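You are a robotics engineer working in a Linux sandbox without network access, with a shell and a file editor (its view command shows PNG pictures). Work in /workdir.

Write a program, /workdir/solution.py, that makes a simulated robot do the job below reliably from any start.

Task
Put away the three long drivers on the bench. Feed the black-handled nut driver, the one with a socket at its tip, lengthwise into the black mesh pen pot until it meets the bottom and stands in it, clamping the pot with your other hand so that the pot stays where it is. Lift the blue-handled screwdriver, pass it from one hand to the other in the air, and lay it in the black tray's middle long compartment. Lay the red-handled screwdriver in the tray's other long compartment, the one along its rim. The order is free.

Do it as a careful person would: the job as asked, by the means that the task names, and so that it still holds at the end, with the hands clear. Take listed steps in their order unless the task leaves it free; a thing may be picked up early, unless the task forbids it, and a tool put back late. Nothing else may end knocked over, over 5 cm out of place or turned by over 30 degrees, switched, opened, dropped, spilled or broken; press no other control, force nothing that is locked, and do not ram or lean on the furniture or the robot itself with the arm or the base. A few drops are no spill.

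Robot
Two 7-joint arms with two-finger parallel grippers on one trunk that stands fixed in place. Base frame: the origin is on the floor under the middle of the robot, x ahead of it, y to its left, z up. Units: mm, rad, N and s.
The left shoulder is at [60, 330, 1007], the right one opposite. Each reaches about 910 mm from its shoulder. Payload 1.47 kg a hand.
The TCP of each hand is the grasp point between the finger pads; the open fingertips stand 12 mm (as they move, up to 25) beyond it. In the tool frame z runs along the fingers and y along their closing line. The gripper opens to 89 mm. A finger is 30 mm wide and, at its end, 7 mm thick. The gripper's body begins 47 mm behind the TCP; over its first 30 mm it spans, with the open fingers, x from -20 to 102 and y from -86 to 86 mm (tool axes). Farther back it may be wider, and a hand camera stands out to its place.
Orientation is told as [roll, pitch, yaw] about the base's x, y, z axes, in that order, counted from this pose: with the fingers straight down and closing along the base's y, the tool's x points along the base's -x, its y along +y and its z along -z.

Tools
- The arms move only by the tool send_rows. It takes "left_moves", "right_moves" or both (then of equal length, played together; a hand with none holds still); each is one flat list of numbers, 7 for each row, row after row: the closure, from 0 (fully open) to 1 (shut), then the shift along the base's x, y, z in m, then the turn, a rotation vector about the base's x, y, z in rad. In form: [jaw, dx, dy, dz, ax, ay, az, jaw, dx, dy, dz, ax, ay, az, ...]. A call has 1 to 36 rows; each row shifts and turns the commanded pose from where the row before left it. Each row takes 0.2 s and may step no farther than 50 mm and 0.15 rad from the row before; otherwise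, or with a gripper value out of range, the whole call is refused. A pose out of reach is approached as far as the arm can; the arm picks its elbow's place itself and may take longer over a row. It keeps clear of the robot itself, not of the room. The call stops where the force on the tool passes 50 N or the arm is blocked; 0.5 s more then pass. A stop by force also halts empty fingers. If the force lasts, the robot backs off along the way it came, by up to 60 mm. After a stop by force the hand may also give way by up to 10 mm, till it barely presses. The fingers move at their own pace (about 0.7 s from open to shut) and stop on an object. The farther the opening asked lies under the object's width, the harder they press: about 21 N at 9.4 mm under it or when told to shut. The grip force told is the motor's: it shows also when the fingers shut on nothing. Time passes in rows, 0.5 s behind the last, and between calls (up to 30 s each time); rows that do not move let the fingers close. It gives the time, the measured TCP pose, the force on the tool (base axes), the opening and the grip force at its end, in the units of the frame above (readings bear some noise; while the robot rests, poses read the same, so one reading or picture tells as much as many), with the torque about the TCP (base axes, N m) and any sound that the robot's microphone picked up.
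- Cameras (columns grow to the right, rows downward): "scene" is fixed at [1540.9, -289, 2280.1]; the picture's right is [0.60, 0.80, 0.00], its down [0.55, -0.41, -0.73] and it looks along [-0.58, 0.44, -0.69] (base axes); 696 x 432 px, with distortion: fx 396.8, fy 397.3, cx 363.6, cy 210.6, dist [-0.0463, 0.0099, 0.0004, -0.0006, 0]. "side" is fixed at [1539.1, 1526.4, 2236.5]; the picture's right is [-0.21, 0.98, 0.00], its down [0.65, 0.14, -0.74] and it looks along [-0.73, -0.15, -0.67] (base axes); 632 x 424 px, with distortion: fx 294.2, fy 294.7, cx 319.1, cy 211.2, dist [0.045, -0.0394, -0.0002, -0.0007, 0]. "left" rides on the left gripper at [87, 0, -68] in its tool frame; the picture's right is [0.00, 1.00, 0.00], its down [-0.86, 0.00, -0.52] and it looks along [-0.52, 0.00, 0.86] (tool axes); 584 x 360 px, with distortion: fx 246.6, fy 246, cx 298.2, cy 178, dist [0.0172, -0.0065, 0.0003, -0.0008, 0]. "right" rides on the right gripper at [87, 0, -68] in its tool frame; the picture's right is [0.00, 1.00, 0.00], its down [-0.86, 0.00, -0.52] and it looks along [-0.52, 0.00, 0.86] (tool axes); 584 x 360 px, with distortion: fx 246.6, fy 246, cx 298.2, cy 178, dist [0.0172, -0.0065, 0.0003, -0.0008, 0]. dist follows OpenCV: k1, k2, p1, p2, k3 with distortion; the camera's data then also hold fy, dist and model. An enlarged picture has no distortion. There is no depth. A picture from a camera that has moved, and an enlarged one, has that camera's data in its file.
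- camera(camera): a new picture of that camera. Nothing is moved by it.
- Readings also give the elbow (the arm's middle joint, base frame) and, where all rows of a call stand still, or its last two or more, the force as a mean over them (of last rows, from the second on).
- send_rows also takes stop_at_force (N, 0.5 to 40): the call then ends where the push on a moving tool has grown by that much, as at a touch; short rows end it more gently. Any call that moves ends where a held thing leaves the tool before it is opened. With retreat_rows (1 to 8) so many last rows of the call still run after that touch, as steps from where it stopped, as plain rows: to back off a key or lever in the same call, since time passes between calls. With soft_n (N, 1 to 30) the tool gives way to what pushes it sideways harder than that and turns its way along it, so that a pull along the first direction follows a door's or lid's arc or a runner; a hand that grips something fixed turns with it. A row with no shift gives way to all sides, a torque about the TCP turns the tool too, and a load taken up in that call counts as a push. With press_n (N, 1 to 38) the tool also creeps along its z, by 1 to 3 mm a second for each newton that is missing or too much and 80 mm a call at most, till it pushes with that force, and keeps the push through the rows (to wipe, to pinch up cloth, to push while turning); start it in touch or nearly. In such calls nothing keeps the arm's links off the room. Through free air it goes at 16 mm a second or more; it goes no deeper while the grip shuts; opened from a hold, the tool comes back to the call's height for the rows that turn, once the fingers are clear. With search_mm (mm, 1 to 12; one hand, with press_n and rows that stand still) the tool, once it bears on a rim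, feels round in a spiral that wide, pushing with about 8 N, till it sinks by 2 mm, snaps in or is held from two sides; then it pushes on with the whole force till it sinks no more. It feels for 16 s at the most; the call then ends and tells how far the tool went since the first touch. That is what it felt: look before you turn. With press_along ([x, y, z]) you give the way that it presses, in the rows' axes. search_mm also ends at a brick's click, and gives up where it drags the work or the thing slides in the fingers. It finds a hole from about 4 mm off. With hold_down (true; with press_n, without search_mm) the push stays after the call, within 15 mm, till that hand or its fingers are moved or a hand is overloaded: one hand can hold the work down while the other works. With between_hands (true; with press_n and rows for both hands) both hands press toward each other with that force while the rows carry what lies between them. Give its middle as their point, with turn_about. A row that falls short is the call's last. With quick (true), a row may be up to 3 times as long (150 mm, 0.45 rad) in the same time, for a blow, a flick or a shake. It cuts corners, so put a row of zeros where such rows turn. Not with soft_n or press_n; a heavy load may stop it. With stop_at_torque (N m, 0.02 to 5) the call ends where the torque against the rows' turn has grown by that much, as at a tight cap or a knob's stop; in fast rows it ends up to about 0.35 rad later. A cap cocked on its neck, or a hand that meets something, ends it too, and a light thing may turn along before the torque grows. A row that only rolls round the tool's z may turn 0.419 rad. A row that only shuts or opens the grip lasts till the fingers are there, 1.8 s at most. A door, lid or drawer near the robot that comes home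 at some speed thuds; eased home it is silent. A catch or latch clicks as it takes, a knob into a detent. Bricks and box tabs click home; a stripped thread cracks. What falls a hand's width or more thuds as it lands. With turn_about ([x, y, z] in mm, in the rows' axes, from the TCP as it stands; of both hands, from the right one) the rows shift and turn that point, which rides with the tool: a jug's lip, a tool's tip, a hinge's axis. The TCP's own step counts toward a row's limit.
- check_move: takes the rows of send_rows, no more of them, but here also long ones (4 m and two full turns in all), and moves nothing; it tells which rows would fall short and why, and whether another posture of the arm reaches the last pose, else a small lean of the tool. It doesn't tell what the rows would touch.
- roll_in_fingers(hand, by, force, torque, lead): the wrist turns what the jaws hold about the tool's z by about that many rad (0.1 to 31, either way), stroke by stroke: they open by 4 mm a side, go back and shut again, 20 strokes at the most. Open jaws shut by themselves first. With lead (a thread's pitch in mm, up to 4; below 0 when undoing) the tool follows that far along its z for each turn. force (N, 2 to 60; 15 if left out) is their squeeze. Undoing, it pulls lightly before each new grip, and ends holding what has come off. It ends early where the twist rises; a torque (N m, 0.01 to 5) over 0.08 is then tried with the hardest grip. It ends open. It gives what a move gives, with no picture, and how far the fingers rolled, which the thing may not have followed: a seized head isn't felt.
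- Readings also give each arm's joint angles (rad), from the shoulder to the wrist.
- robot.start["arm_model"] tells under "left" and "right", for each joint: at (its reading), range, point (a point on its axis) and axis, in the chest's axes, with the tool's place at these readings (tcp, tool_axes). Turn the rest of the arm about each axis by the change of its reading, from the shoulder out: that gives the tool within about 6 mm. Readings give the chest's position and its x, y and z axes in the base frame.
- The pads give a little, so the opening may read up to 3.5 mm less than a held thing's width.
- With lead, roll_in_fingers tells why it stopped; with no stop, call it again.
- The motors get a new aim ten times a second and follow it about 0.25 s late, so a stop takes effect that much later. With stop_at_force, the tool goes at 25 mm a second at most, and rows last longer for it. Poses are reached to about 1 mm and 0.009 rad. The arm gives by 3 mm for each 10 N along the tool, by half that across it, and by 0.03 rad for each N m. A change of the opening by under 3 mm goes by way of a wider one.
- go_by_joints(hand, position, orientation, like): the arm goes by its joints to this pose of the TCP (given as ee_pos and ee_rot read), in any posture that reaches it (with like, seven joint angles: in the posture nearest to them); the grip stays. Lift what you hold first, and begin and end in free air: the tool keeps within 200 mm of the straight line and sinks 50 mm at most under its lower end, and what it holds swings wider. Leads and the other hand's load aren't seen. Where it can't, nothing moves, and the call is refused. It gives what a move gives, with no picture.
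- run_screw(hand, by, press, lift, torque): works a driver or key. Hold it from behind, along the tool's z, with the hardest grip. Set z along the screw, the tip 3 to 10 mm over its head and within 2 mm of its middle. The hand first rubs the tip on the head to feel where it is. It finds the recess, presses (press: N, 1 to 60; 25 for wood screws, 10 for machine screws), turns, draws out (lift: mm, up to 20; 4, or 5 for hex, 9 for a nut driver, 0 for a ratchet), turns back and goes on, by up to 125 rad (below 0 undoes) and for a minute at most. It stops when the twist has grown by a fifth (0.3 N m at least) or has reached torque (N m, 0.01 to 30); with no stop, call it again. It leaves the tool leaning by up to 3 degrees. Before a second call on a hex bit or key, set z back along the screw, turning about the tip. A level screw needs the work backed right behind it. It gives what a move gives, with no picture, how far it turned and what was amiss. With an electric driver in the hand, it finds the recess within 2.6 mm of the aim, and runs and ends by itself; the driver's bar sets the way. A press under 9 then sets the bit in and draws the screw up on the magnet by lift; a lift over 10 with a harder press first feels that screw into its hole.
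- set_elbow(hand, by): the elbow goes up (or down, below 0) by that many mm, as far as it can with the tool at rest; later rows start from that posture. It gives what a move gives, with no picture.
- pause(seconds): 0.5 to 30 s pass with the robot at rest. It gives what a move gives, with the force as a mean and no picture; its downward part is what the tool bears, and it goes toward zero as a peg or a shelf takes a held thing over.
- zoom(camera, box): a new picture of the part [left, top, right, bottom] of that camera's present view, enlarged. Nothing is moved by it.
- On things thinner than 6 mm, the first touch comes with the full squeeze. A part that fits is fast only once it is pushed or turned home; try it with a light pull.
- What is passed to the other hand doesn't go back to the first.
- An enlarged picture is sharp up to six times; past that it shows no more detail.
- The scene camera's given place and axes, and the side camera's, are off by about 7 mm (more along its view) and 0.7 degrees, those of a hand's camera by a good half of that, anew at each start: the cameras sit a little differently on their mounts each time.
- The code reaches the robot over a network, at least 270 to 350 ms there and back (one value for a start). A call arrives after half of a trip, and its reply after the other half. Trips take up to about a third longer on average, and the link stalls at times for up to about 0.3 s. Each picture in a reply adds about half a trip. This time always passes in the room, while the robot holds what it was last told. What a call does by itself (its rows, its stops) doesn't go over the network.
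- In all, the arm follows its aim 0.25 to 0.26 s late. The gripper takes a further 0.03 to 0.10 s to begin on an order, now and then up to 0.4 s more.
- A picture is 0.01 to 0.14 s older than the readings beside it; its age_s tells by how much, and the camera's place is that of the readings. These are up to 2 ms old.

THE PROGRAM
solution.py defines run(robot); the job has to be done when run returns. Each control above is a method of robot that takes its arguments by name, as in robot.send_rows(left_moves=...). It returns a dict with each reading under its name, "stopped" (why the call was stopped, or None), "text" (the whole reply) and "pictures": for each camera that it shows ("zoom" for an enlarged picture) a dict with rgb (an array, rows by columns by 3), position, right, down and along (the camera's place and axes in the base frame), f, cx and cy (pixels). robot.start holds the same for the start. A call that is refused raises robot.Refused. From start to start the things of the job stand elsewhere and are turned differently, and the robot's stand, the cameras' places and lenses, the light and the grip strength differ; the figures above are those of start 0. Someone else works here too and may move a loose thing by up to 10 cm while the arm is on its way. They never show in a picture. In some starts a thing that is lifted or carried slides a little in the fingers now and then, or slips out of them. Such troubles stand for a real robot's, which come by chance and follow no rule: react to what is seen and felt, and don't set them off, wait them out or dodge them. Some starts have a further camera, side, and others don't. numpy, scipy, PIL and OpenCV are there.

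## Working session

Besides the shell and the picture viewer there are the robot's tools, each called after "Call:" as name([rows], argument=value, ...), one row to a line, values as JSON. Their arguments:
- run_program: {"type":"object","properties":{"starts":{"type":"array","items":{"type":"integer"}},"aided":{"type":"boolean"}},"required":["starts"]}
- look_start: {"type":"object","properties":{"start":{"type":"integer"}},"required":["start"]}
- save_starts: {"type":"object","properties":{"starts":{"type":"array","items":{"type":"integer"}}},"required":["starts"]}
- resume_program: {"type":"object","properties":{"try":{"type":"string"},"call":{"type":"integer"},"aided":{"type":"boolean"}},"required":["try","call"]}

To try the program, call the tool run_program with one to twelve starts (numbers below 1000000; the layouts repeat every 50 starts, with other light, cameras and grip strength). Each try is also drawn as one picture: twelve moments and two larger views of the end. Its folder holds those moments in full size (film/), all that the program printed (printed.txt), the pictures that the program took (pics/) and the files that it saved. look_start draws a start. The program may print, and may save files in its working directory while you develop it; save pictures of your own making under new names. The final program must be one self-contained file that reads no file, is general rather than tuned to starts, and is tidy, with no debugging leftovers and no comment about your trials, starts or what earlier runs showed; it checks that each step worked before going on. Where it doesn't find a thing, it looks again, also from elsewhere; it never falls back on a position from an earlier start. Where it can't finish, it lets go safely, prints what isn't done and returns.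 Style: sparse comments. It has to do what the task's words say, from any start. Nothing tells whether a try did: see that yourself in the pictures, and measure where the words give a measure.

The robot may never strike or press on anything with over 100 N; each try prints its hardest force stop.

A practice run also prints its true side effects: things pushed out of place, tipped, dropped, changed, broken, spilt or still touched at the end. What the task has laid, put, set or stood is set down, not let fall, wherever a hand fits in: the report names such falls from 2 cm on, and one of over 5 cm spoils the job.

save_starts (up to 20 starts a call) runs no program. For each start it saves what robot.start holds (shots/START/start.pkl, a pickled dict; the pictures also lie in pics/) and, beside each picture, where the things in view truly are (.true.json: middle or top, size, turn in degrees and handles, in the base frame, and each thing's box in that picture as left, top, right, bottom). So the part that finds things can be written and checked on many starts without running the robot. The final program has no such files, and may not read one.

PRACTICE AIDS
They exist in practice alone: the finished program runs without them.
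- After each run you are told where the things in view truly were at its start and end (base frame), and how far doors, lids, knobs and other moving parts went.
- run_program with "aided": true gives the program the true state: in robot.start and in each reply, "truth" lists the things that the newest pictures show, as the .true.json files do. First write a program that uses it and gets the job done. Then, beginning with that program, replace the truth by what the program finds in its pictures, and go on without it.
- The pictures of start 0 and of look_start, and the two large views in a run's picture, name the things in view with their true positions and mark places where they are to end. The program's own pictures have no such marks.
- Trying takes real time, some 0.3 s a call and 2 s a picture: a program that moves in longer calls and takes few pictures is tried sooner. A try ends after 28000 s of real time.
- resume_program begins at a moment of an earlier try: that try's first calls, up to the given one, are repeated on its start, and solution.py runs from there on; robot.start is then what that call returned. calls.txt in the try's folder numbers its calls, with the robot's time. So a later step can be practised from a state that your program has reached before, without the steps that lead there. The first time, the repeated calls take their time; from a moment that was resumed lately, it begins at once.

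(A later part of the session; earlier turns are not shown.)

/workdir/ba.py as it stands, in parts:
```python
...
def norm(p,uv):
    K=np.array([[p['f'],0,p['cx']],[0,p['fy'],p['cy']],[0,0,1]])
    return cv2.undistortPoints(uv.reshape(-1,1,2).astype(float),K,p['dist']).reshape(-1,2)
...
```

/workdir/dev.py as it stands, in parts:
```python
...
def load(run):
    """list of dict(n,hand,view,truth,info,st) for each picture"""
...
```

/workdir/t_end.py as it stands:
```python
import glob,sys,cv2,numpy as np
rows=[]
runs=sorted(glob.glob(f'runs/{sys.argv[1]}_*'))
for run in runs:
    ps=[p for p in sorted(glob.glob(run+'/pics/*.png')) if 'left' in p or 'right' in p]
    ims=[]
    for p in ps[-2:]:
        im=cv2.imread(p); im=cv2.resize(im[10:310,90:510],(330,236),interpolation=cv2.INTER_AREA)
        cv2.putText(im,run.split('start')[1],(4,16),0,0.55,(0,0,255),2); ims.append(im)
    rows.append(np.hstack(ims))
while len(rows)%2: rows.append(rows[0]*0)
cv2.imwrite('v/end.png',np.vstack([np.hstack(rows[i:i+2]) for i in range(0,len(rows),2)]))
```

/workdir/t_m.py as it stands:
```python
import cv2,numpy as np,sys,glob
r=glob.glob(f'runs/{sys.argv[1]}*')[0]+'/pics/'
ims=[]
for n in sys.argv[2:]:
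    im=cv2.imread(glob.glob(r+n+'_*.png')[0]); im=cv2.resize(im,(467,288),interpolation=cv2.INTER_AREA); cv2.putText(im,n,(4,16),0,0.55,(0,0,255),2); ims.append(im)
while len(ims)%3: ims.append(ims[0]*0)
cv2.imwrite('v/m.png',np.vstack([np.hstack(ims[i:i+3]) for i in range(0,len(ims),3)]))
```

View /workdir/v/m.png

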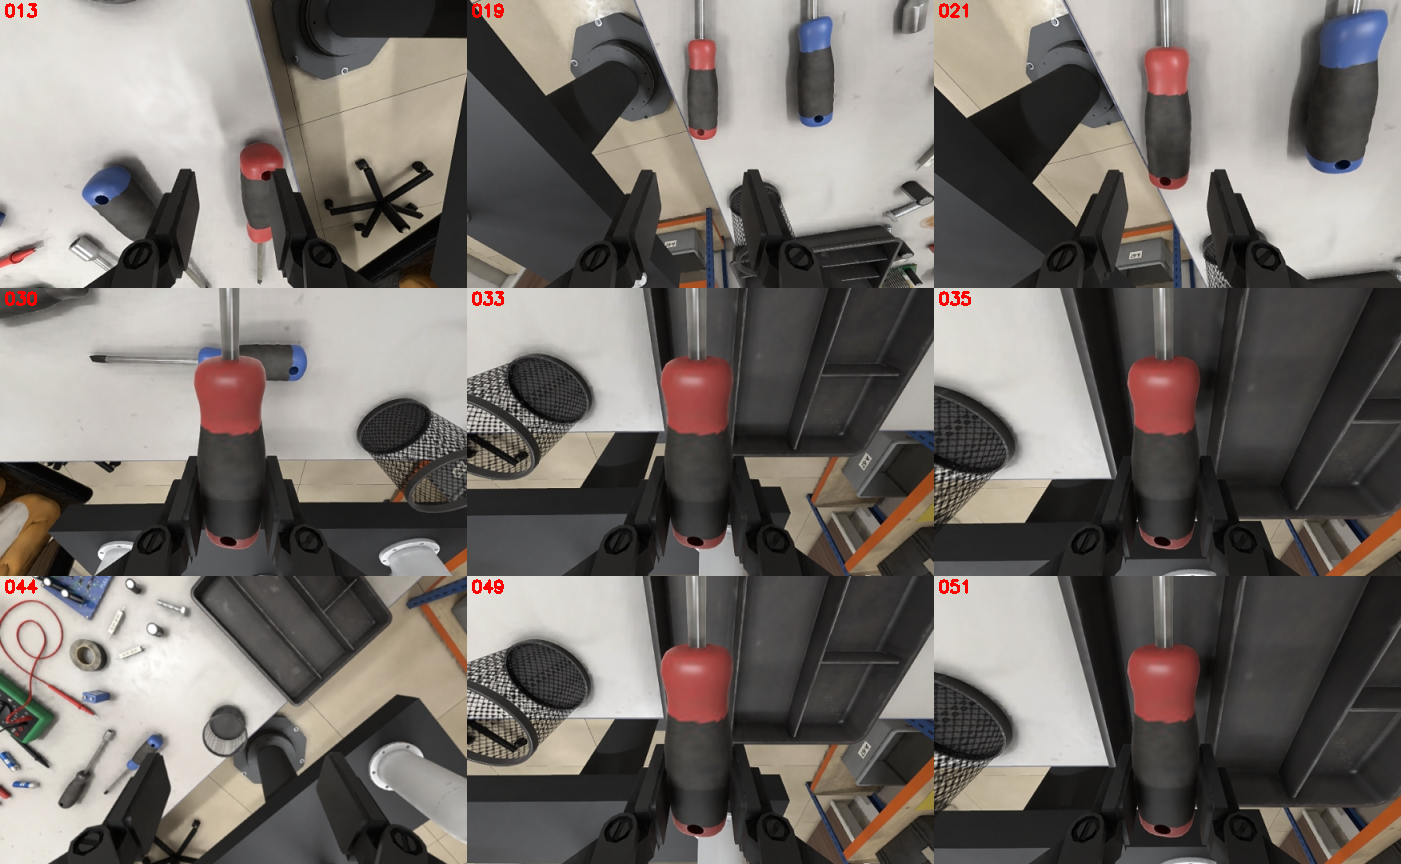

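Call:
run_program(starts=[1118,1119,1120,1121,1122,1123,1124,1125,1126,1127,1128,1129])

```text
start 1118: the program ran to its end; ended at 256 s after 113 calls; force stops 0; side effects: none; picture: runs/046_start1118/film.png
truly, at the start (base frame, mm): pen pot middle [505.0, -151.0, 799.0], turned 89.0 degrees; nut driver middle [530.0, 170.0, 765.0], turned 90.0 degrees; instrument stand middle [24.0, 2120.0, 1025.0], turned 0.0 degrees; flat screwdriver middle [449.0, 83.0, 765.0], turned -93.0 degrees; tool tray top [450.0, -366.0, 754.0], turned 0.0 degrees; cross screwdriver middle [380.0, 50.0, 765.0], turned 90.0 degrees; tool tray top [450.0, -293.0, 754.0], turned 0.0 degrees; tool tray middle [450.0, -370.0, 767.0], turned 0.0 degrees; bolt middle [600.0, -290.0, 759.0], turned 96.0 degrees
truly, at the end (base frame, mm): pen pot middle [504.0, -151.0, 799.0], turned 90.0 degrees; nut driver middle [505.0, -111.0, 867.0], turned -96.0 degrees; instrument stand middle [24.0, 2120.0, 1025.0], turned 0.0 degrees; flat screwdriver middle [452.0, -360.0, 761.0], turned 178.0 degrees; tool tray top [450.0, -365.0, 754.0], turned 0.0 degrees; cross screwdriver middle [449.0, -290.0, 769.0], turned 180.0 degrees; tool tray top [450.0, -292.0, 754.0], turned 0.0 degrees; tool tray middle [450.0, -369.0, 767.0], turned 0.0 degrees; spare rectifier board middle [650.0, -478.0, 770.0], turned 12.0 degrees; sponge middle [660.0, -580.0, 766.0]; worn eraser middle [649.0, -400.0, 755.0], turned 40.0 degrees; aa battery middle [611.0, 334.0, 757.0], turned 40.0 degrees; wide capacitor middle [630.0, -340.0, 763.0], turned -10.0 degrees; bolt middle [600.0, -290.0, 759.0], turned 96.0 degrees
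truly, parts that move: green multimeter dial turns from -90 (shut) to 90 (open) degrees: -90 at the start, -90 to -90 on the way, -90 at the end

start 1119: the program ran to its end; ended at 237 s after 110 calls; force stops 0; side effects: none; picture: runs/046_start1119/film.png
truly, at the start (base frame, mm): pen pot middle [596.0, -5.0, 799.0], turned -143.0 degrees; nut driver middle [594.0, 215.0, 765.0], turned 66.0 degrees; instrument stand middle [124.0, 2170.0, 1025.0], turned 0.0 degrees; flat screwdriver middle [544.0, 394.0, 765.0], turned -5.0 degrees; tool tray top [550.0, -316.0, 754.0], turned 0.0 degrees; cross screwdriver middle [457.0, 134.0, 765.0], turned -78.0 degrees; tool tray top [550.0, -243.0, 754.0], turned 0.0 degrees
truly, at the end (base frame, mm): pen pot middle [595.0, -4.0, 799.0], turned -142.0 degrees; nut driver middle [590.0, 36.0, 867.0], turned -86.0 degrees; instrument stand middle [124.0, 2170.0, 1025.0], turned 0.0 degrees; flat screwdriver middle [550.0, -316.0, 761.0], turned 0.0 degrees; tool tray top [550.0, -316.0, 754.0], turned 0.0 degrees; cross screwdriver middle [550.0, -242.0, 769.0], turned -179.0 degrees; tool tray top [550.0, -243.0, 754.0], turned 0.0 degrees; tool tray middle [550.0, -320.0, 767.0], turned 0.0 degrees
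truly, parts that move: green multimeter dial turns from -90 (shut) to 90 (open) degrees: -90 at the start, -90 to -90 on the way, -90 at the end

start 1120: the program ran to its end; ended at 497 s after 218 calls; force stops 0; side effects: none; picture: runs/046_start1120/film.png
truly, at the start (base frame, mm): pen pot middle [527.0, -116.0, 799.0], turned 78.0 degrees; nut driver middle [580.0, 170.0, 765.0], turned 90.0 degrees; instrument stand middle [74.0, 2120.0, 1025.0], turned 0.0 degrees; flat screwdriver middle [507.0, 379.0, 765.0], turned 7.0 degrees; tool tray top [500.0, -366.0, 754.0], turned 0.0 degrees; cross screwdriver middle [417.0, 98.0, 765.0], turned -107.0 degrees; tool tray top [500.0, -293.0, 754.0], turned 0.0 degrees; block battery middle [660.0, 25.0, 774.0], turned 30.0 degrees; tool tray middle [500.0, -370.0, 767.0], turned 0.0 degrees
truly, at the end (base frame, mm): pen pot middle [528.0, -115.0, 799.0], turned 76.0 degrees; nut driver middle [519.0, -82.0, 869.0], turned -89.0 degrees; instrument stand middle [74.0, 2120.0, 1025.0], turned 0.0 degrees; flat screwdriver middle [500.0, -367.0, 761.0], turned -1.0 degrees; tool tray top [501.0, -367.0, 754.0], turned 0.0 degrees; cross screwdriver middle [497.0, -293.0, 769.0], turned 0.0 degrees; tool tray top [501.0, -294.0, 754.0], turned 0.0 degrees; tool tray middle [501.0, -371.0, 767.0], turned 0.0 degrees; spare rectifier board middle [700.0, -478.0, 770.0], turned 12.0 degrees; sponge middle [710.0, -580.0, 766.0]; aa battery middle [661.0, 334.0, 757.0], turned 40.0 degrees; worn eraser middle [699.0, -400.0, 755.0], turned 40.0 degrees
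truly, parts that move: green multimeter dial turns from -90 (shut) to 90 (open) degrees: -90 at the start, -90 to -90 on the way, -90 at the end; top bench drawer slides from 0 (shut) to 360 (open) mm: 0 at the start, 0 to 0 on the way, 0 at the end
Setback: the red screwdriver has slipped out of the right hand.
Setback: the red screwdriver has slipped out of the right hand.
Setback: the nut driver has slipped out of the left hand.
Setback: the nut driver has slipped out of the left hand.

start 1121: the program ran to its end; ended at 240 s after 110 calls; force stops 0; side effects: none; picture: runs/046_start1121/film.png
truly, at the start (base frame, mm): pen pot middle [628.0, -81.0, 799.0], turned 70.0 degrees; nut driver middle [630.0, 170.0, 765.0], turned 90.0 degrees; instrument stand middle [124.0, 2120.0, 1025.0], turned 0.0 degrees; flat screwdriver middle [568.0, 272.0, 765.0], turned -88.0 degrees; tool tray top [550.0, -366.0, 754.0], turned 0.0 degrees; cross screwdriver middle [504.0, 65.0, 765.0], turned 85.0 degrees; tool tray top [550.0, -293.0, 754.0], turned 0.0 degrees; tool tray middle [550.0, -370.0, 767.0], turned 0.0 degrees; block battery middle [710.0, 25.0, 774.0], turned 30.0 degrees; red test prod middle [742.0, 79.0, 756.0], turned 9.0 degrees; 10 ohm cement resistor middle [720.0, -90.0, 755.0], turned 65.0 degrees
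truly, at the end (base frame, mm): pen pot middle [630.0, -81.0, 799.0], turned 69.0 degrees; nut driver middle [624.0, -42.0, 868.0], turned -85.0 degrees; instrument stand middle [124.0, 2120.0, 1025.0], turned 0.0 degrees; flat screwdriver middle [550.0, -364.0, 761.0], turned 1.0 degrees; tool tray top [550.0, -366.0, 754.0], turned 0.0 degrees; cross screwdriver middle [550.0, -294.0, 769.0], turned 180.0 degrees; tool tray top [550.0, -293.0, 754.0], turned 0.0 degrees; tool tray middle [550.0, -370.0, 767.0], turned 0.0 degrees
truly, parts that move: green multimeter dial turns from -90 (shut) to 90 (open) degrees: -90 at the start, -90 to -90 on the way, -90 at the end

start 1122: the program ran to its end; ended at 306 s after 138 calls; force stops 0; side effects: none; picture: runs/046_start1122/film.png
truly, at the start (base frame, mm): pen pot middle [454.0, -116.0, 799.0], turned -105.0 degrees; nut driver middle [580.0, 220.0, 765.0], turned 90.0 degrees; instrument stand middle [74.0, 2170.0, 1025.0], turned 0.0 degrees; flat screwdriver middle [511.0, 202.0, 765.0], turned 99.0 degrees; tool tray top [500.0, -316.0, 754.0], turned 0.0 degrees; cross screwdriver middle [405.0, 182.0, 765.0], turned -110.0 degrees; tool tray top [500.0, -243.0, 754.0], turned 0.0 degrees; tool tray middle [500.0, -320.0, 767.0], turned 0.0 degrees
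truly, at the end (base frame, mm): pen pot middle [453.0, -116.0, 799.0], turned -104.0 degrees; nut driver middle [455.0, -81.0, 868.0], turned -70.0 degrees; instrument stand middle [74.0, 2170.0, 1025.0], turned 0.0 degrees; flat screwdriver middle [500.0, -312.0, 761.0], turned 1.0 degrees; tool tray top [500.0, -316.0, 754.0], turned 0.0 degrees; cross screwdriver middle [498.0, -244.0, 769.0], turned 180.0 degrees; tool tray top [500.0, -243.0, 754.0], turned 0.0 degrees; tool tray middle [500.0, -319.0, 767.0], turned 0.0 degrees; aa battery middle [661.0, 384.0, 757.0], turned 40.0 degrees; spare rectifier board middle [700.0, -428.0, 770.0], turned 12.0 degrees; sponge middle [710.0, -530.0, 766.0]
truly, parts that move: green multimeter dial turns from -90 (shut) to 90 (open) degrees: -90 at the start, -90 to -90 on the way, -90 at the end
Setback: the nut driver has slipped out of the left hand.
Setback: the nut driver has slipped out of the left hand.

start 1123: the program ran to its end; ended at 248 s after 115 calls; force stops 0; side effects: none; picture: runs/046_start1123/film.png
truly, at the start (base frame, mm): pen pot middle [471.0, -78.0, 799.0], turned 132.0 degrees; nut driver middle [630.0, 220.0, 765.0], turned 90.0 degrees; instrument stand middle [124.0, 2170.0, 1025.0], turned 0.0 degrees; flat screwdriver middle [539.0, 324.0, 765.0], turned -69.0 degrees; tool tray top [550.0, -316.0, 754.0], turned 0.0 degrees; cross screwdriver middle [488.0, 44.0, 765.0], turned -176.0 degrees; tool tray top [550.0, -243.0, 754.0], turned 0.0 degrees; tool tray middle [550.0, -320.0, 767.0], turned 0.0 degrees; bolt middle [700.0, -240.0, 759.0], turned 96.0 degrees
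truly, at the end (base frame, mm): pen pot middle [470.0, -78.0, 799.0], turned 132.0 degrees; nut driver middle [470.0, -39.0, 868.0], turned -95.0 degrees; instrument stand middle [124.0, 2170.0, 1025.0], turned 0.0 degrees; flat screwdriver middle [549.0, -311.0, 761.0], turned 1.0 degrees; tool tray top [550.0, -315.0, 754.0], turned 0.0 degrees; cross screwdriver middle [550.0, -240.0, 769.0], turned -179.0 degrees; tool tray top [550.0, -242.0, 754.0], turned 0.0 degrees; tool tray middle [550.0, -319.0, 767.0], turned 0.0 degrees
truly, parts that move: green multimeter dial turns from -90 (shut) to 90 (open) degrees: -90 at the start, -90 to -90 on the way, -90 at the end

start 1124: the program ran to its end; ended at 248 s after 114 calls; force stops 0; side effects: none; picture: runs/046_start1124/film.png
truly, at the start (base frame, mm): pen pot middle [491.0, -140.0, 799.0], turned -62.0 degrees; nut driver middle [597.0, 155.0, 765.0], turned 91.0 degrees; instrument stand middle [74.0, 2120.0, 1025.0], turned 0.0 degrees; flat screwdriver middle [436.0, 344.0, 765.0], turned -145.0 degrees; tool tray top [500.0, -366.0, 754.0], turned 0.0 degrees; cross screwdriver middle [385.0, -57.0, 765.0], turned -94.0 degrees; tool tray top [500.0, -293.0, 754.0], turned 0.0 degrees; tool tray middle [500.0, -370.0, 767.0], turned 0.0 degrees
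truly, at the end (base frame, mm): pen pot middle [491.0, -140.0, 799.0], turned -62.0 degrees; nut driver middle [486.0, -102.0, 868.0], turned -85.0 degrees; instrument stand middle [74.0, 2120.0, 1025.0], turned 0.0 degrees; flat screwdriver middle [499.0, -367.0, 761.0], turned 0.0 degrees; tool tray top [500.0, -366.0, 754.0], turned 0.0 degrees; cross screwdriver middle [500.0, -292.0, 769.0], turned -179.0 degrees; tool tray top [500.0, -293.0, 754.0], turned 0.0 degrees; tool tray middle [500.0, -370.0, 767.0], turned 0.0 degrees; spare rectifier board middle [700.0, -478.0, 770.0], turned 12.0 degrees; sponge middle [710.0, -580.0, 766.0]; aa battery middle [661.0, 334.0, 757.0], turned 40.0 degrees; worn eraser middle [699.0, -400.0, 755.0], turned 40.0 degrees
truly, parts that move: green multimeter dial turns from -90 (shut) to 90 (open) degrees: -90 at the start, -90 to -90 on the way, -90 at the end

start 1125: the program ran to its end; ended at 273 s after 126 calls; force stops 0; side effects: none; picture: runs/046_start1125/film.png
truly, at the start (base frame, mm): pen pot middle [500.0, -27.0, 799.0], turned -98.0 degrees; nut driver middle [571.0, 269.0, 765.0], turned -78.0 degrees; instrument stand middle [74.0, 2170.0, 1025.0], turned 0.0 degrees; flat screwdriver middle [473.0, 284.0, 765.0], turned 95.0 degrees; tool tray top [500.0, -316.0, 754.0], turned 0.0 degrees; cross screwdriver middle [396.0, 75.0, 765.0], turned 97.0 degrees; tool tray top [500.0, -243.0, 754.0], turned 0.0 degrees
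truly, at the end (base frame, mm): pen pot middle [499.0, -27.0, 799.0], turned -98.0 degrees; nut driver middle [499.0, 13.0, 867.0], turned -89.0 degrees; instrument stand middle [74.0, 2170.0, 1025.0], turned 0.0 degrees; flat screwdriver middle [499.0, -314.0, 761.0], turned 1.0 degrees; tool tray top [500.0, -316.0, 754.0], turned 0.0 degrees; cross screwdriver middle [499.0, -243.0, 762.0], turned -179.0 degrees; tool tray top [500.0, -243.0, 754.0], turned 0.0 degrees; tool tray middle [500.0, -320.0, 767.0], turned 0.0 degrees; aa battery middle [661.0, 384.0, 757.0], turned 40.0 degrees; spare rectifier board middle [700.0, -428.0, 770.0], turned 12.0 degrees; sponge middle [710.0, -530.0, 766.0]
truly, parts that move: green multimeter dial turns from -90 (shut) to 90 (open) degrees: -90 at the start, -90 to -90 on the way, -90 at the end
Setback: the red screwdriver has slipped out of the right hand.

start 1126: the program ran to its end; ended at 267 s after 123 calls; force stops 0; side effects: none; picture: runs/046_start1126/film.png
truly, at the start (base frame, mm): pen pot middle [602.0, -123.0, 799.0], turned -130.0 degrees; nut driver middle [606.0, 66.0, 765.0], turned -77.0 degrees; instrument stand middle [124.0, 2120.0, 1025.0], turned 0.0 degrees; flat screwdriver middle [545.0, 384.0, 765.0], turned -72.0 degrees; tool tray top [550.0, -366.0, 754.0], turned 0.0 degrees; cross screwdriver middle [462.0, 9.0, 765.0], turned -77.0 degrees; tool tray top [550.0, -293.0, 754.0], turned 0.0 degrees
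truly, at the end (base frame, mm): pen pot middle [603.0, -123.0, 799.0], turned -131.0 degrees; nut driver middle [592.0, -88.0, 868.0], turned -92.0 degrees; instrument stand middle [124.0, 2120.0, 1025.0], turned 0.0 degrees; flat screwdriver middle [548.0, -367.0, 761.0], turned 0.0 degrees; tool tray top [550.0, -367.0, 754.0], turned 0.0 degrees; cross screwdriver middle [549.0, -294.0, 769.0], turned -180.0 degrees; tool tray top [550.0, -294.0, 754.0], turned 0.0 degrees; tool tray middle [550.0, -371.0, 767.0], turned 0.0 degrees
truly, parts that move: green multimeter dial turns from -90 (shut) to 90 (open) degrees: -90 at the start, -90 to -90 on the way, -90 at the end; top bench drawer slides from 0 (shut) to 360 (open) mm: 0 at the start, 0 to 0 on the way, 0 at the end
Setback: the nut driver has slipped out of the left hand.

start 1127: the program ran to its end; ended at 237 s after 110 calls; force stops 0; side effects: none; picture: runs/046_start1127/film.png
truly, at the start (base frame, mm): pen pot middle [605.0, -156.0, 799.0], turned 31.0 degrees; nut driver middle [630.0, 170.0, 765.0], turned 90.0 degrees; instrument stand middle [124.0, 2120.0, 1025.0], turned 0.0 degrees; flat screwdriver middle [545.0, 341.0, 765.0], turned 106.0 degrees; tool tray top [550.0, -366.0, 754.0], turned 0.0 degrees; cross screwdriver middle [551.0, 19.0, 765.0], turned 0.0 degrees; tool tray top [550.0, -293.0, 754.0], turned 0.0 degrees; tool tray middle [550.0, -370.0, 767.0], turned 0.0 degrees; block battery middle [710.0, 25.0, 774.0], turned 30.0 degrees
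truly, at the end (base frame, mm): pen pot middle [605.0, -156.0, 799.0], turned 31.0 degrees; nut driver middle [598.0, -118.0, 868.0], turned -78.0 degrees; instrument stand middle [124.0, 2120.0, 1025.0], turned 0.0 degrees; flat screwdriver middle [550.0, -362.0, 761.0], turned 0.0 degrees; tool tray top [550.0, -364.0, 754.0], turned 0.0 degrees; cross screwdriver middle [549.0, -289.0, 769.0], turned -179.0 degrees; tool tray top [550.0, -291.0, 754.0], turned 0.0 degrees; tool tray middle [550.0, -368.0, 767.0], turned 0.0 degrees
truly, parts that move: green multimeter dial turns from -90 (shut) to 90 (open) degrees: -90 at the start, -90 to -90 on the way, -90 at the end

start 1128: the program ran to its end; ended at 251 s after 112 calls; force stops 0; side effects: none; picture: runs/046_start1128/film.png
truly, at the start (base frame, mm): pen pot middle [522.0, -66.0, 799.0], turned -177.0 degrees; nut driver middle [630.0, 220.0, 765.0], turned 90.0 degrees; instrument stand middle [124.0, 2170.0, 1025.0], turned 0.0 degrees; flat screwdriver middle [553.0, 265.0, 765.0], turned 93.0 degrees; tool tray top [550.0, -316.0, 754.0], turned 0.0 degrees; cross screwdriver middle [576.0, 54.0, 765.0], turned 174.0 degrees; tool tray top [550.0, -243.0, 754.0], turned 0.0 degrees; block battery middle [710.0, 75.0, 774.0], turned 30.0 degrees; red test prod middle [742.0, 129.0, 756.0], turned 9.0 degrees
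truly, at the end (base frame, mm): pen pot middle [521.0, -66.0, 799.0], turned -177.0 degrees; nut driver middle [524.0, -27.0, 867.0], turned -117.0 degrees; instrument stand middle [124.0, 2170.0, 1025.0], turned 0.0 degrees; flat screwdriver middle [550.0, -317.0, 761.0], turned -1.0 degrees; tool tray top [550.0, -316.0, 754.0], turned 0.0 degrees; cross screwdriver middle [551.0, -244.0, 769.0], turned 180.0 degrees; tool tray top [550.0, -243.0, 754.0], turned 0.0 degrees; tool tray middle [550.0, -320.0, 767.0], turned 0.0 degrees
truly, parts that move: green multimeter dial turns from -90 (shut) to 90 (open) degrees: -90 at the start, -90 to -90 on the way, -90 at the end

start 1129: the program ran to its end; ended at 360 s after 162 calls; force stops 0; side effects: none; picture: runs/046_start1129/film.png
truly, at the start (base frame, mm): pen pot middle [419.0, -123.0, 799.0], turned -99.0 degrees; nut driver middle [522.0, 194.0, 765.0], turned -79.0 degrees; instrument stand middle [24.0, 2170.0, 1025.0], turned 0.0 degrees; flat screwdriver middle [450.0, 220.0, 765.0], turned 90.0 degrees; tool tray top [450.0, -316.0, 754.0], turned 0.0 degrees; cross screwdriver middle [364.0, 237.0, 765.0], turned 67.0 degrees; tool tray top [450.0, -243.0, 754.0], turned 0.0 degrees; tool tray middle [450.0, -320.0, 767.0], turned 0.0 degrees; block battery middle [610.0, 75.0, 774.0], turned 30.0 degrees
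truly, at the end (base frame, mm): pen pot middle [421.0, -122.0, 799.0], turned -100.0 degrees; nut driver middle [420.0, -83.0, 868.0], turned -86.0 degrees; instrument stand middle [24.0, 2170.0, 1025.0], turned 0.0 degrees; flat screwdriver middle [450.0, -315.0, 761.0], turned 179.0 degrees; tool tray top [450.0, -315.0, 754.0], turned 0.0 degrees; cross screwdriver middle [450.0, -240.0, 769.0], turned 180.0 degrees; tool tray top [450.0, -242.0, 754.0], turned 0.0 degrees; tool tray middle [450.0, -318.0, 767.0], turned 0.0 degrees; aa battery middle [611.0, 384.0, 757.0], turned 40.0 degrees; sponge middle [660.0, -530.0, 766.0]; spare rectifier board middle [650.0, -428.0, 770.0], turned 12.0 degrees; worn eraser middle [649.0, -350.0, 755.0], turned 40.0 degrees; pliers middle [710.0, 447.0, 758.0], turned -8.0 degrees; wide capacitor middle [630.0, -290.0, 763.0], turned -10.0 degrees; aa battery middle [671.0, 356.0, 757.0], turned -20.0 degrees
truly, parts that move: green multimeter dial turns from -90 (shut) to 90 (open) degrees: -90 at the start, -90 to -90 on the way, -90 at the end
Setback: the red screwdriver has slipped out of the right hand.
Setback: the nut driver has slipped out of the left hand.
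```

```bash
cd /workdir && python t_end.py 046 && cmp solution.py final_e.py && ls runs/046_start1120/pics | grep png | tr '\n' ' '
```

```text
000_left.png 000_right.png 000_scene.png 000_side.png 002_left.png 005_right.png 010_right.png 013_right.png 021_right.png 026_right.png 030_right.png 032_right.png 043_right.png 046_right.png 052_right.png 056_right.png 059_right.png 070_right.png 073_right.png 075_right.png 085_right.png 090_left.png 092_left.png 100_left.png 106_left.png 107_right.png 109_left.png 110_right.png 117_right.png 121_right.png 123_right.png 132_right.png 137_left.png 140_left.png 145_left.png 149_right.png 151_right.png 157_left.png 165_left.png 168_left.png 172_left.png 176_left.png 178_left.png 184_left.png 188_right.png 190_right.png 196_left.png 204_left.png 207_left.png 211_left.png 214_left.png 217_left.png 223_left.png 228_right.png 230_right.png 235_left.png 237_left.png 250_right.png 253_right.png 255_right.png 258_right.png 
```

View /workdir/v/end.png

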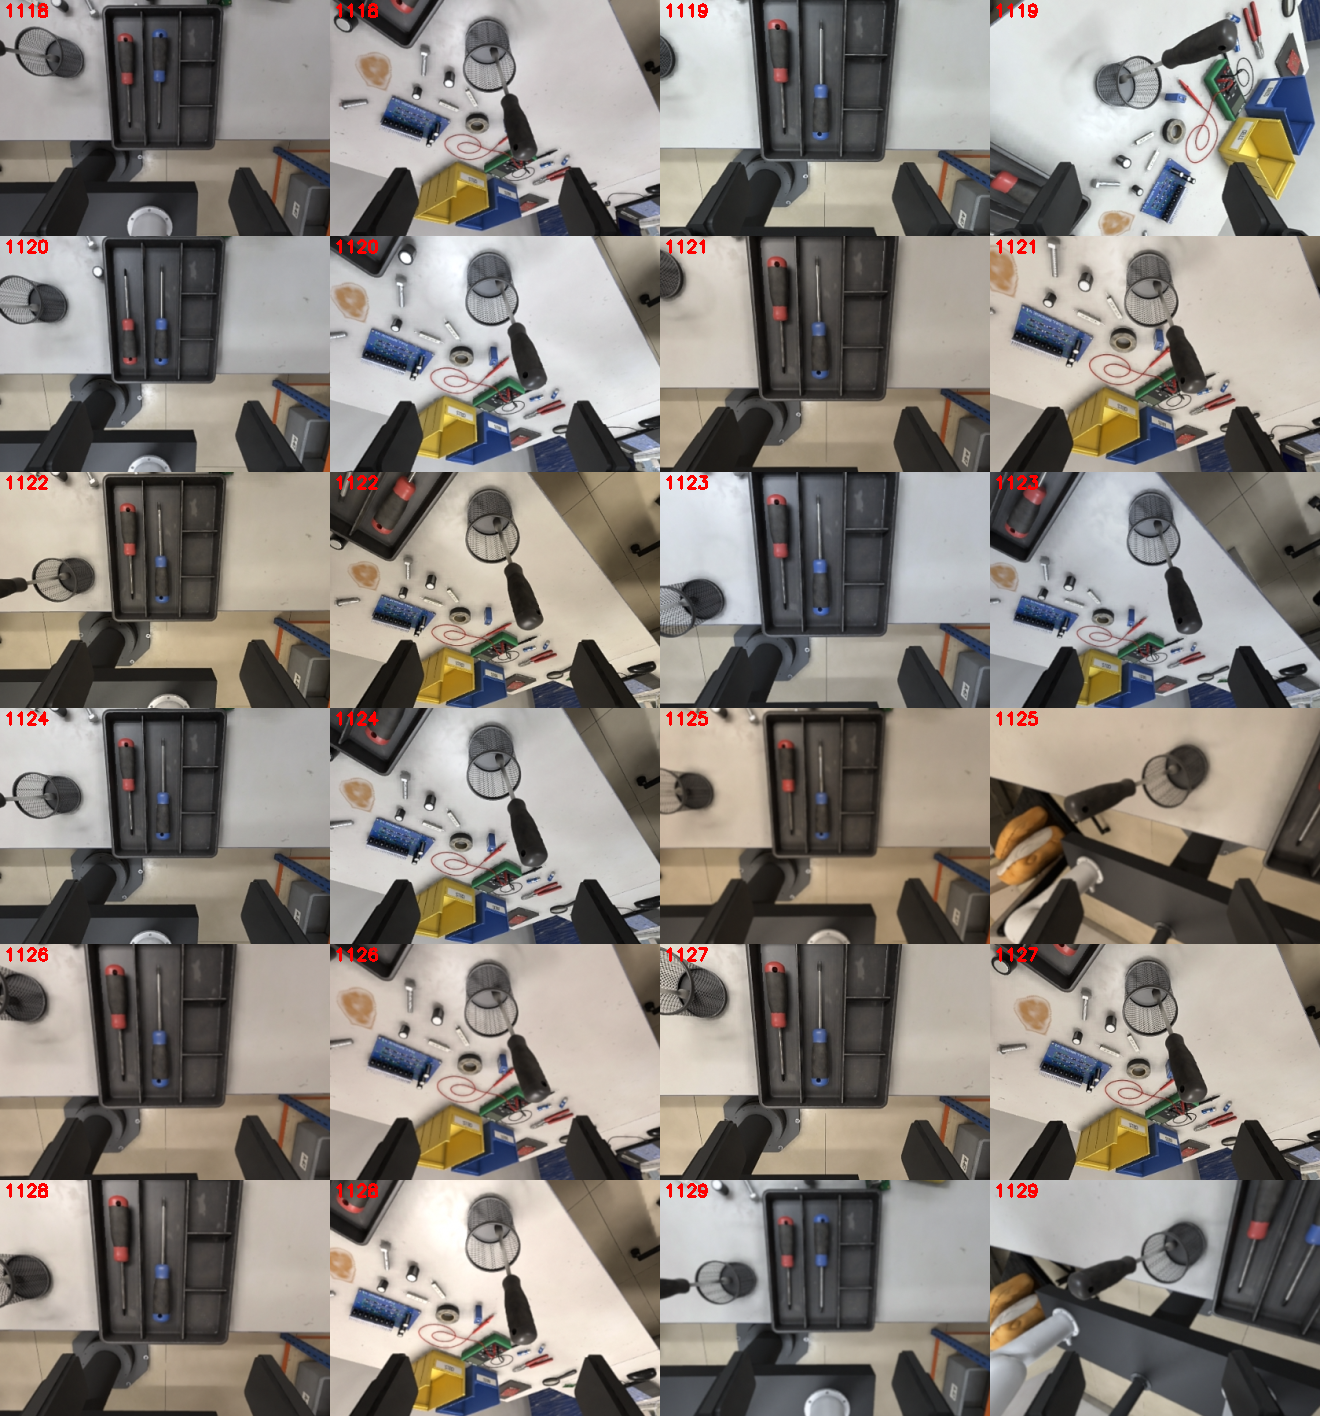

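View /workdir/runs/046_start1120/film.png

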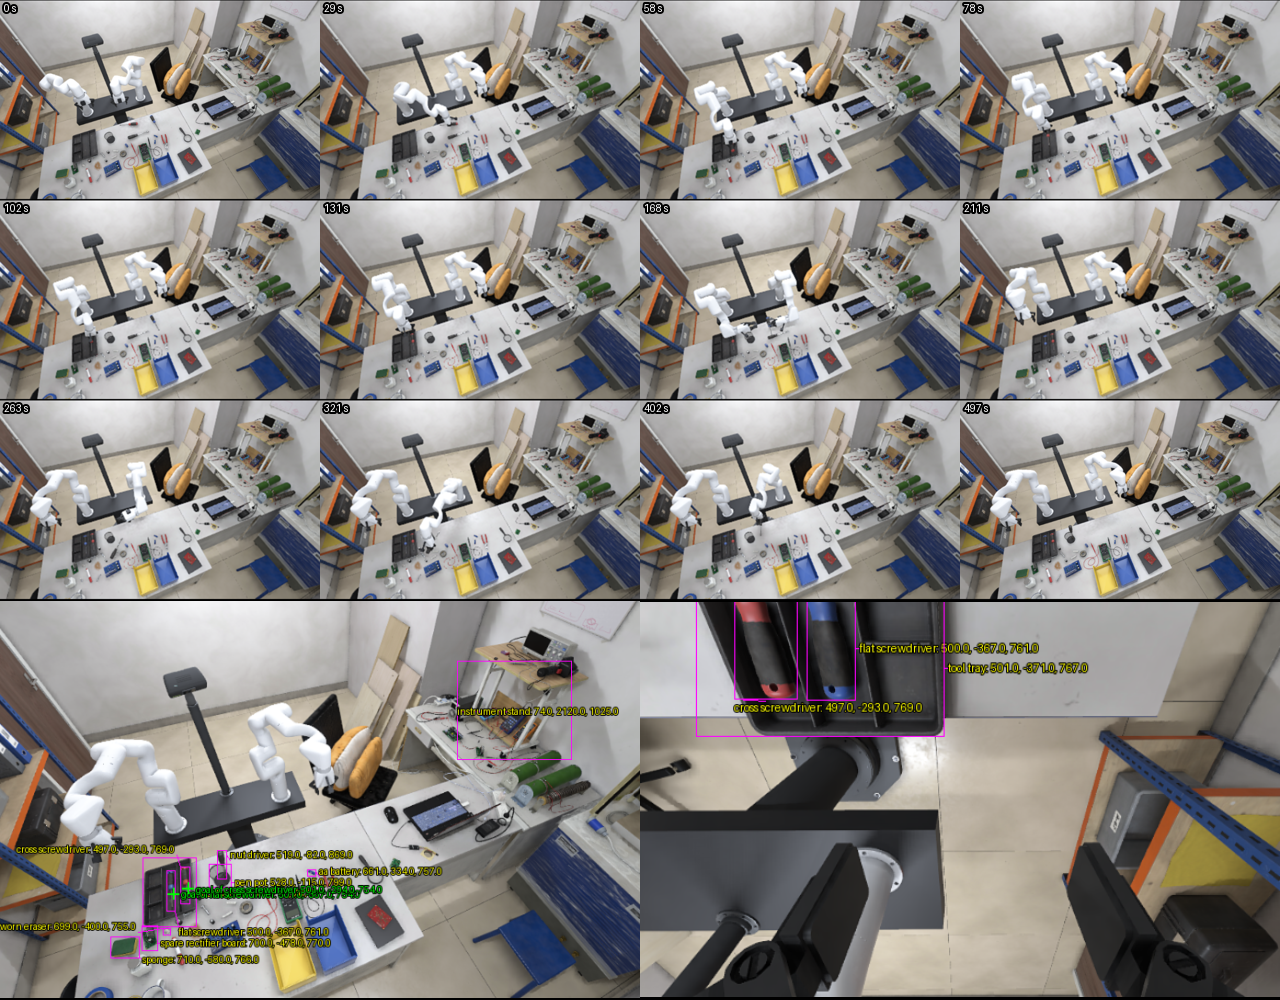

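```bash
cd /workdir && python t_m.py 046_start1120 005 026 052 085 132 165 168 172 204 207 211 250
```

```text
(no output)
```

View /workdir/v/m.png

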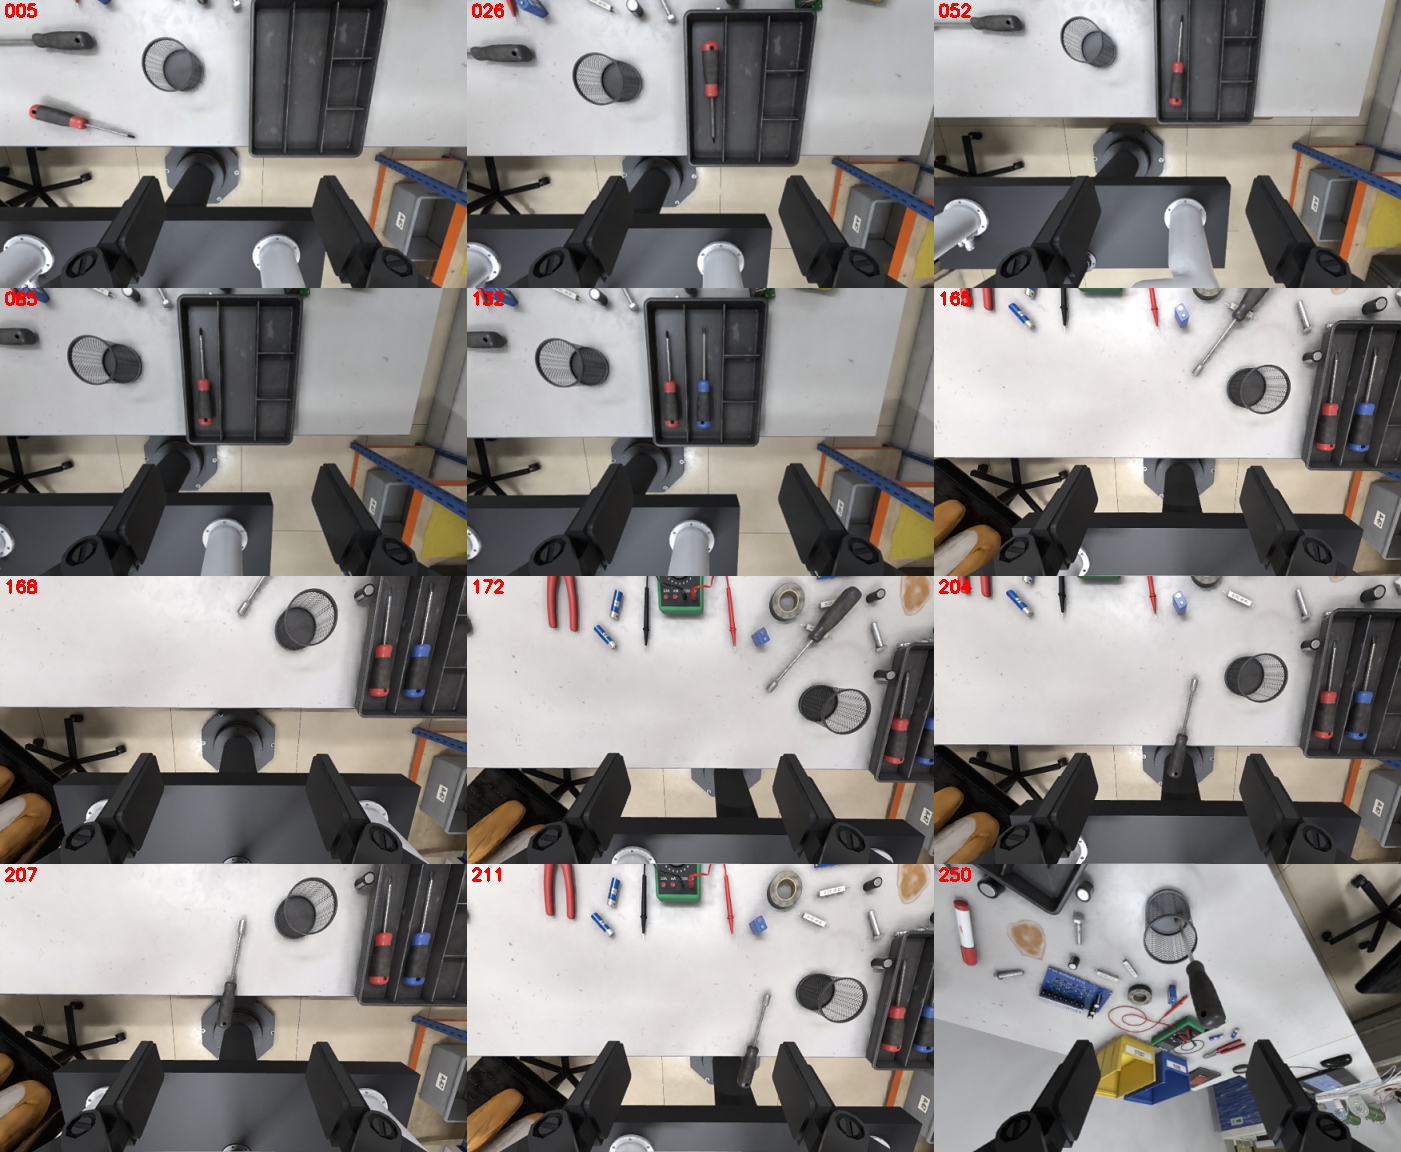

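```bash
cd /workdir && cat runs/046_start1120/pics/085_right.json; echo; cat runs/046_start1120/pics/211_left.json; echo; python - <<'E'
import cv2,numpy as np
r='runs/046_start1120/pics/'
ims=[cv2.imread(r+n+'.png') for n in ('002_left','132_right','165_left','211_left')]
cv2.imwrite('v/m.png',np.vstack([np.hstack(ims[:2]),np.hstack(ims[2:])]))
E
sed -n 108,175p runs/046_start1120/calls.txt | paste - - - -
```

```text
{"position": [498.7, -369.5, 1205.4], "right": [0.0019, -1.0, -0.0013], "down": [-0.9688, -0.0021, 0.248], "along": [-0.248, 0.0008, -0.9688], "f": 246.6, "cx": 298.2, "cy": 178.0, "fy": 246.0, "dist": [0.0172, -0.0065, 0.0003, -0.0008, 0], "model": "radial", "age_s": 0.049}
{"position": [601.6, 127.7, 1179.6], "right": [0.0004, -1.0, 0.0013], "down": [-0.9694, -0.0, 0.2455], "along": [-0.2455, -0.0013, -0.9694], "f": 246.6, "cx": 298.2, "cy": 178.0, "fy": 246.0, "dist": [0.0172, -0.0065, 0.0003, -0.0008, 0], "model": "radial", "age_s": 0.026}
108 217.6 s go_by_joints	109 219.4 s send_rows	110 219.8 s camera	111 222.4 s send_rows
112 222.7 s camera	113 226.5 s send_rows	114 228.6 s send_rows	115 230.5 s send_rows
116 233.0 s send_rows	117 233.3 s camera	118 235.9 s send_rows	119 239.3 s go_by_joints
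120 239.6 s camera	121 242.3 s send_rows	122 242.6 s camera	123 246.6 s send_rows
124 248.4 s send_rows	125 250.7 s go_by_joints	126 252.8 s go_by_joints	127 253.1 s camera
128 254.4 s send_rows	129 256.3 s send_rows	130 259.1 s send_rows	131 262.6 s go_by_joints
132 264.8 s send_rows	133 268.0 s go_by_joints	134 268.4 s camera	135 271.6 s send_rows
136 272.9 s go_by_joints	137 273.3 s camera	138 287.4 s send_rows	139 289.7 s go_by_joints
140 290.1 s camera	141 304.6 s go_by_joints	142 307.5 s send_rows	143 307.8 s camera
144 310.4 s send_rows	145 310.7 s camera	146 314.6 s send_rows	147 316.4 s send_rows
148 318.4 s send_rows	149 320.8 s send_rows	150 321.1 s camera	151 324.8 s go_by_joints
152 326.4 s send_rows	153 329.7 s go_by_joints	154 330.1 s camera	155 332.9 s send_rows
156 333.2 s camera	157 337.1 s send_rows	158 338.9 s send_rows	159 342.2 s go_by_joints
160 344.7 s go_by_joints	161 345.0 s camera	162 346.2 s send_rows	163 348.0 s send_rows
164 350.9 s send_rows	165 354.3 s go_by_joints	166 356.5 s send_rows	167 361.2 s go_by_joints
168 361.6 s camera	169 364.8 s send_rows	170 366.1 s go_by_joints	171 366.5 s camera
172 379.1 s send_rows	173 381.4 s go_by_joints	174 381.8 s camera	175 395.1 s go_by_joints
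```

View /workdir/v/m.png

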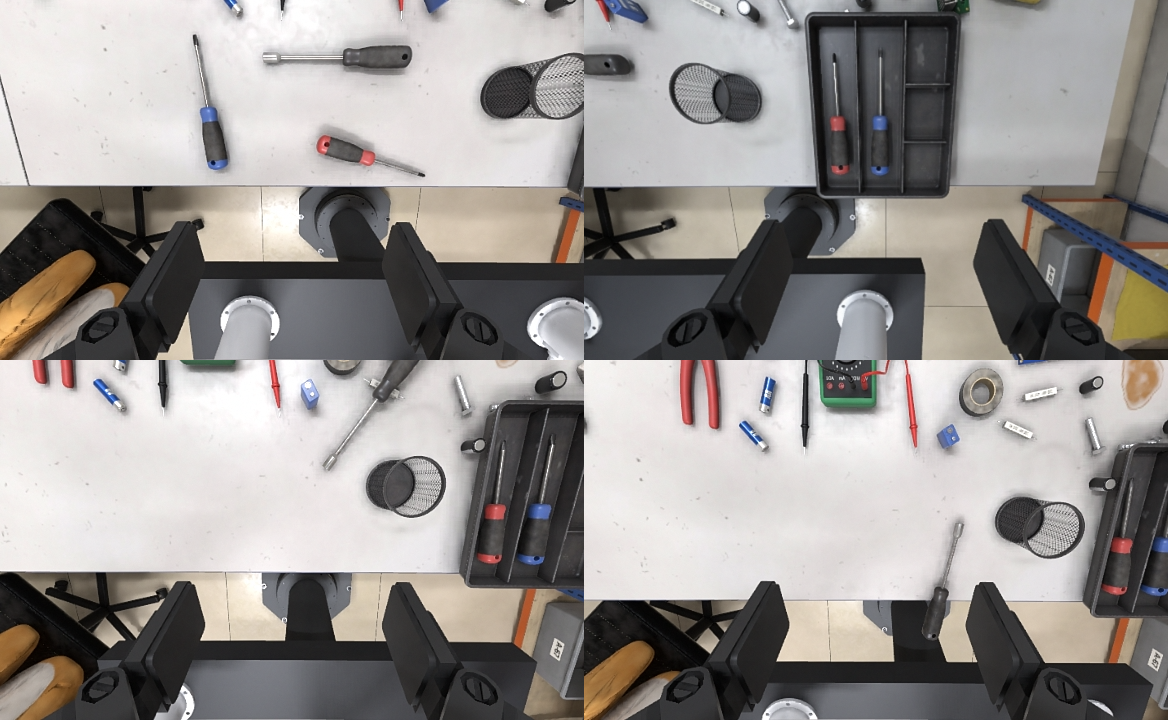

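```bash
cd /workdir && python - <<'E'
import json,numpy as np
r='runs/046_start1120/pics/'
def at(n,u,v,z):
    c=json.load(open(r+n+'.json')); d=np.array(c['along'])+np.array(c['right'])*(u-c['cx'])/c['f']+np.array(c['down'])*(v-c['cy'])/c['fy']
    p=np.array(c['position']); return (p+d*(z-p[2])/d[2]).round()
a=at('132_right',748-584,9,765); b=at('211_left',1103-584,485-360,765)
print(a,b,np.linalg.norm(a-b))
print('nut1',at('165_left',330,462-360,755),at('165_left',405,2,765))
print('nut2',at('211_left',958-584,522-360,755),at('211_left',931-584,638-360,765),'edge',at('211_left',300,600-360,750))
for n in ('145_left','157_left','196_left','235_left','237_left'):
    c=json.load(open(r+n+'.json')); print(n,c['position'],c['along'])
E
cat runs/046_start1120/printed.txt; ls runs/046_start1120
```

```text
[ 667. -158.  765.] [ 587. -236.  765.] 111.73182178770737
nut1 [565. -10. 755.] [ 705. -115.  765.]
nut2 [523.  -5. 755.] [297.  33. 765.] edge [370. 124. 750.]
145_left [580.4, 177.9, 971.4] [0.0027, -0.5514, -0.8342]
157_left [530.5, 107.7, 988.7] [0.1505, -0.8342, 0.5305]
196_left [542.2, 125.6, 1085.7] [-0.0012, -0.9567, -0.2913]
235_left [534.0, 86.2, 938.9] [0.1241, -0.6903, 0.7128]
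237_left [513.9, -47.2, 974.2] [0.1207, -0.6843, 0.7192]
Setback: the red screwdriver has slipped out of the right hand.
Setback: the red screwdriver has slipped out of the right hand.
Setback: the nut driver has slipped out of the left hand.
Setback: the nut driver has slipped out of the left hand.
calls.txt
film
film.png
pics
printed.txt
solution.py
```

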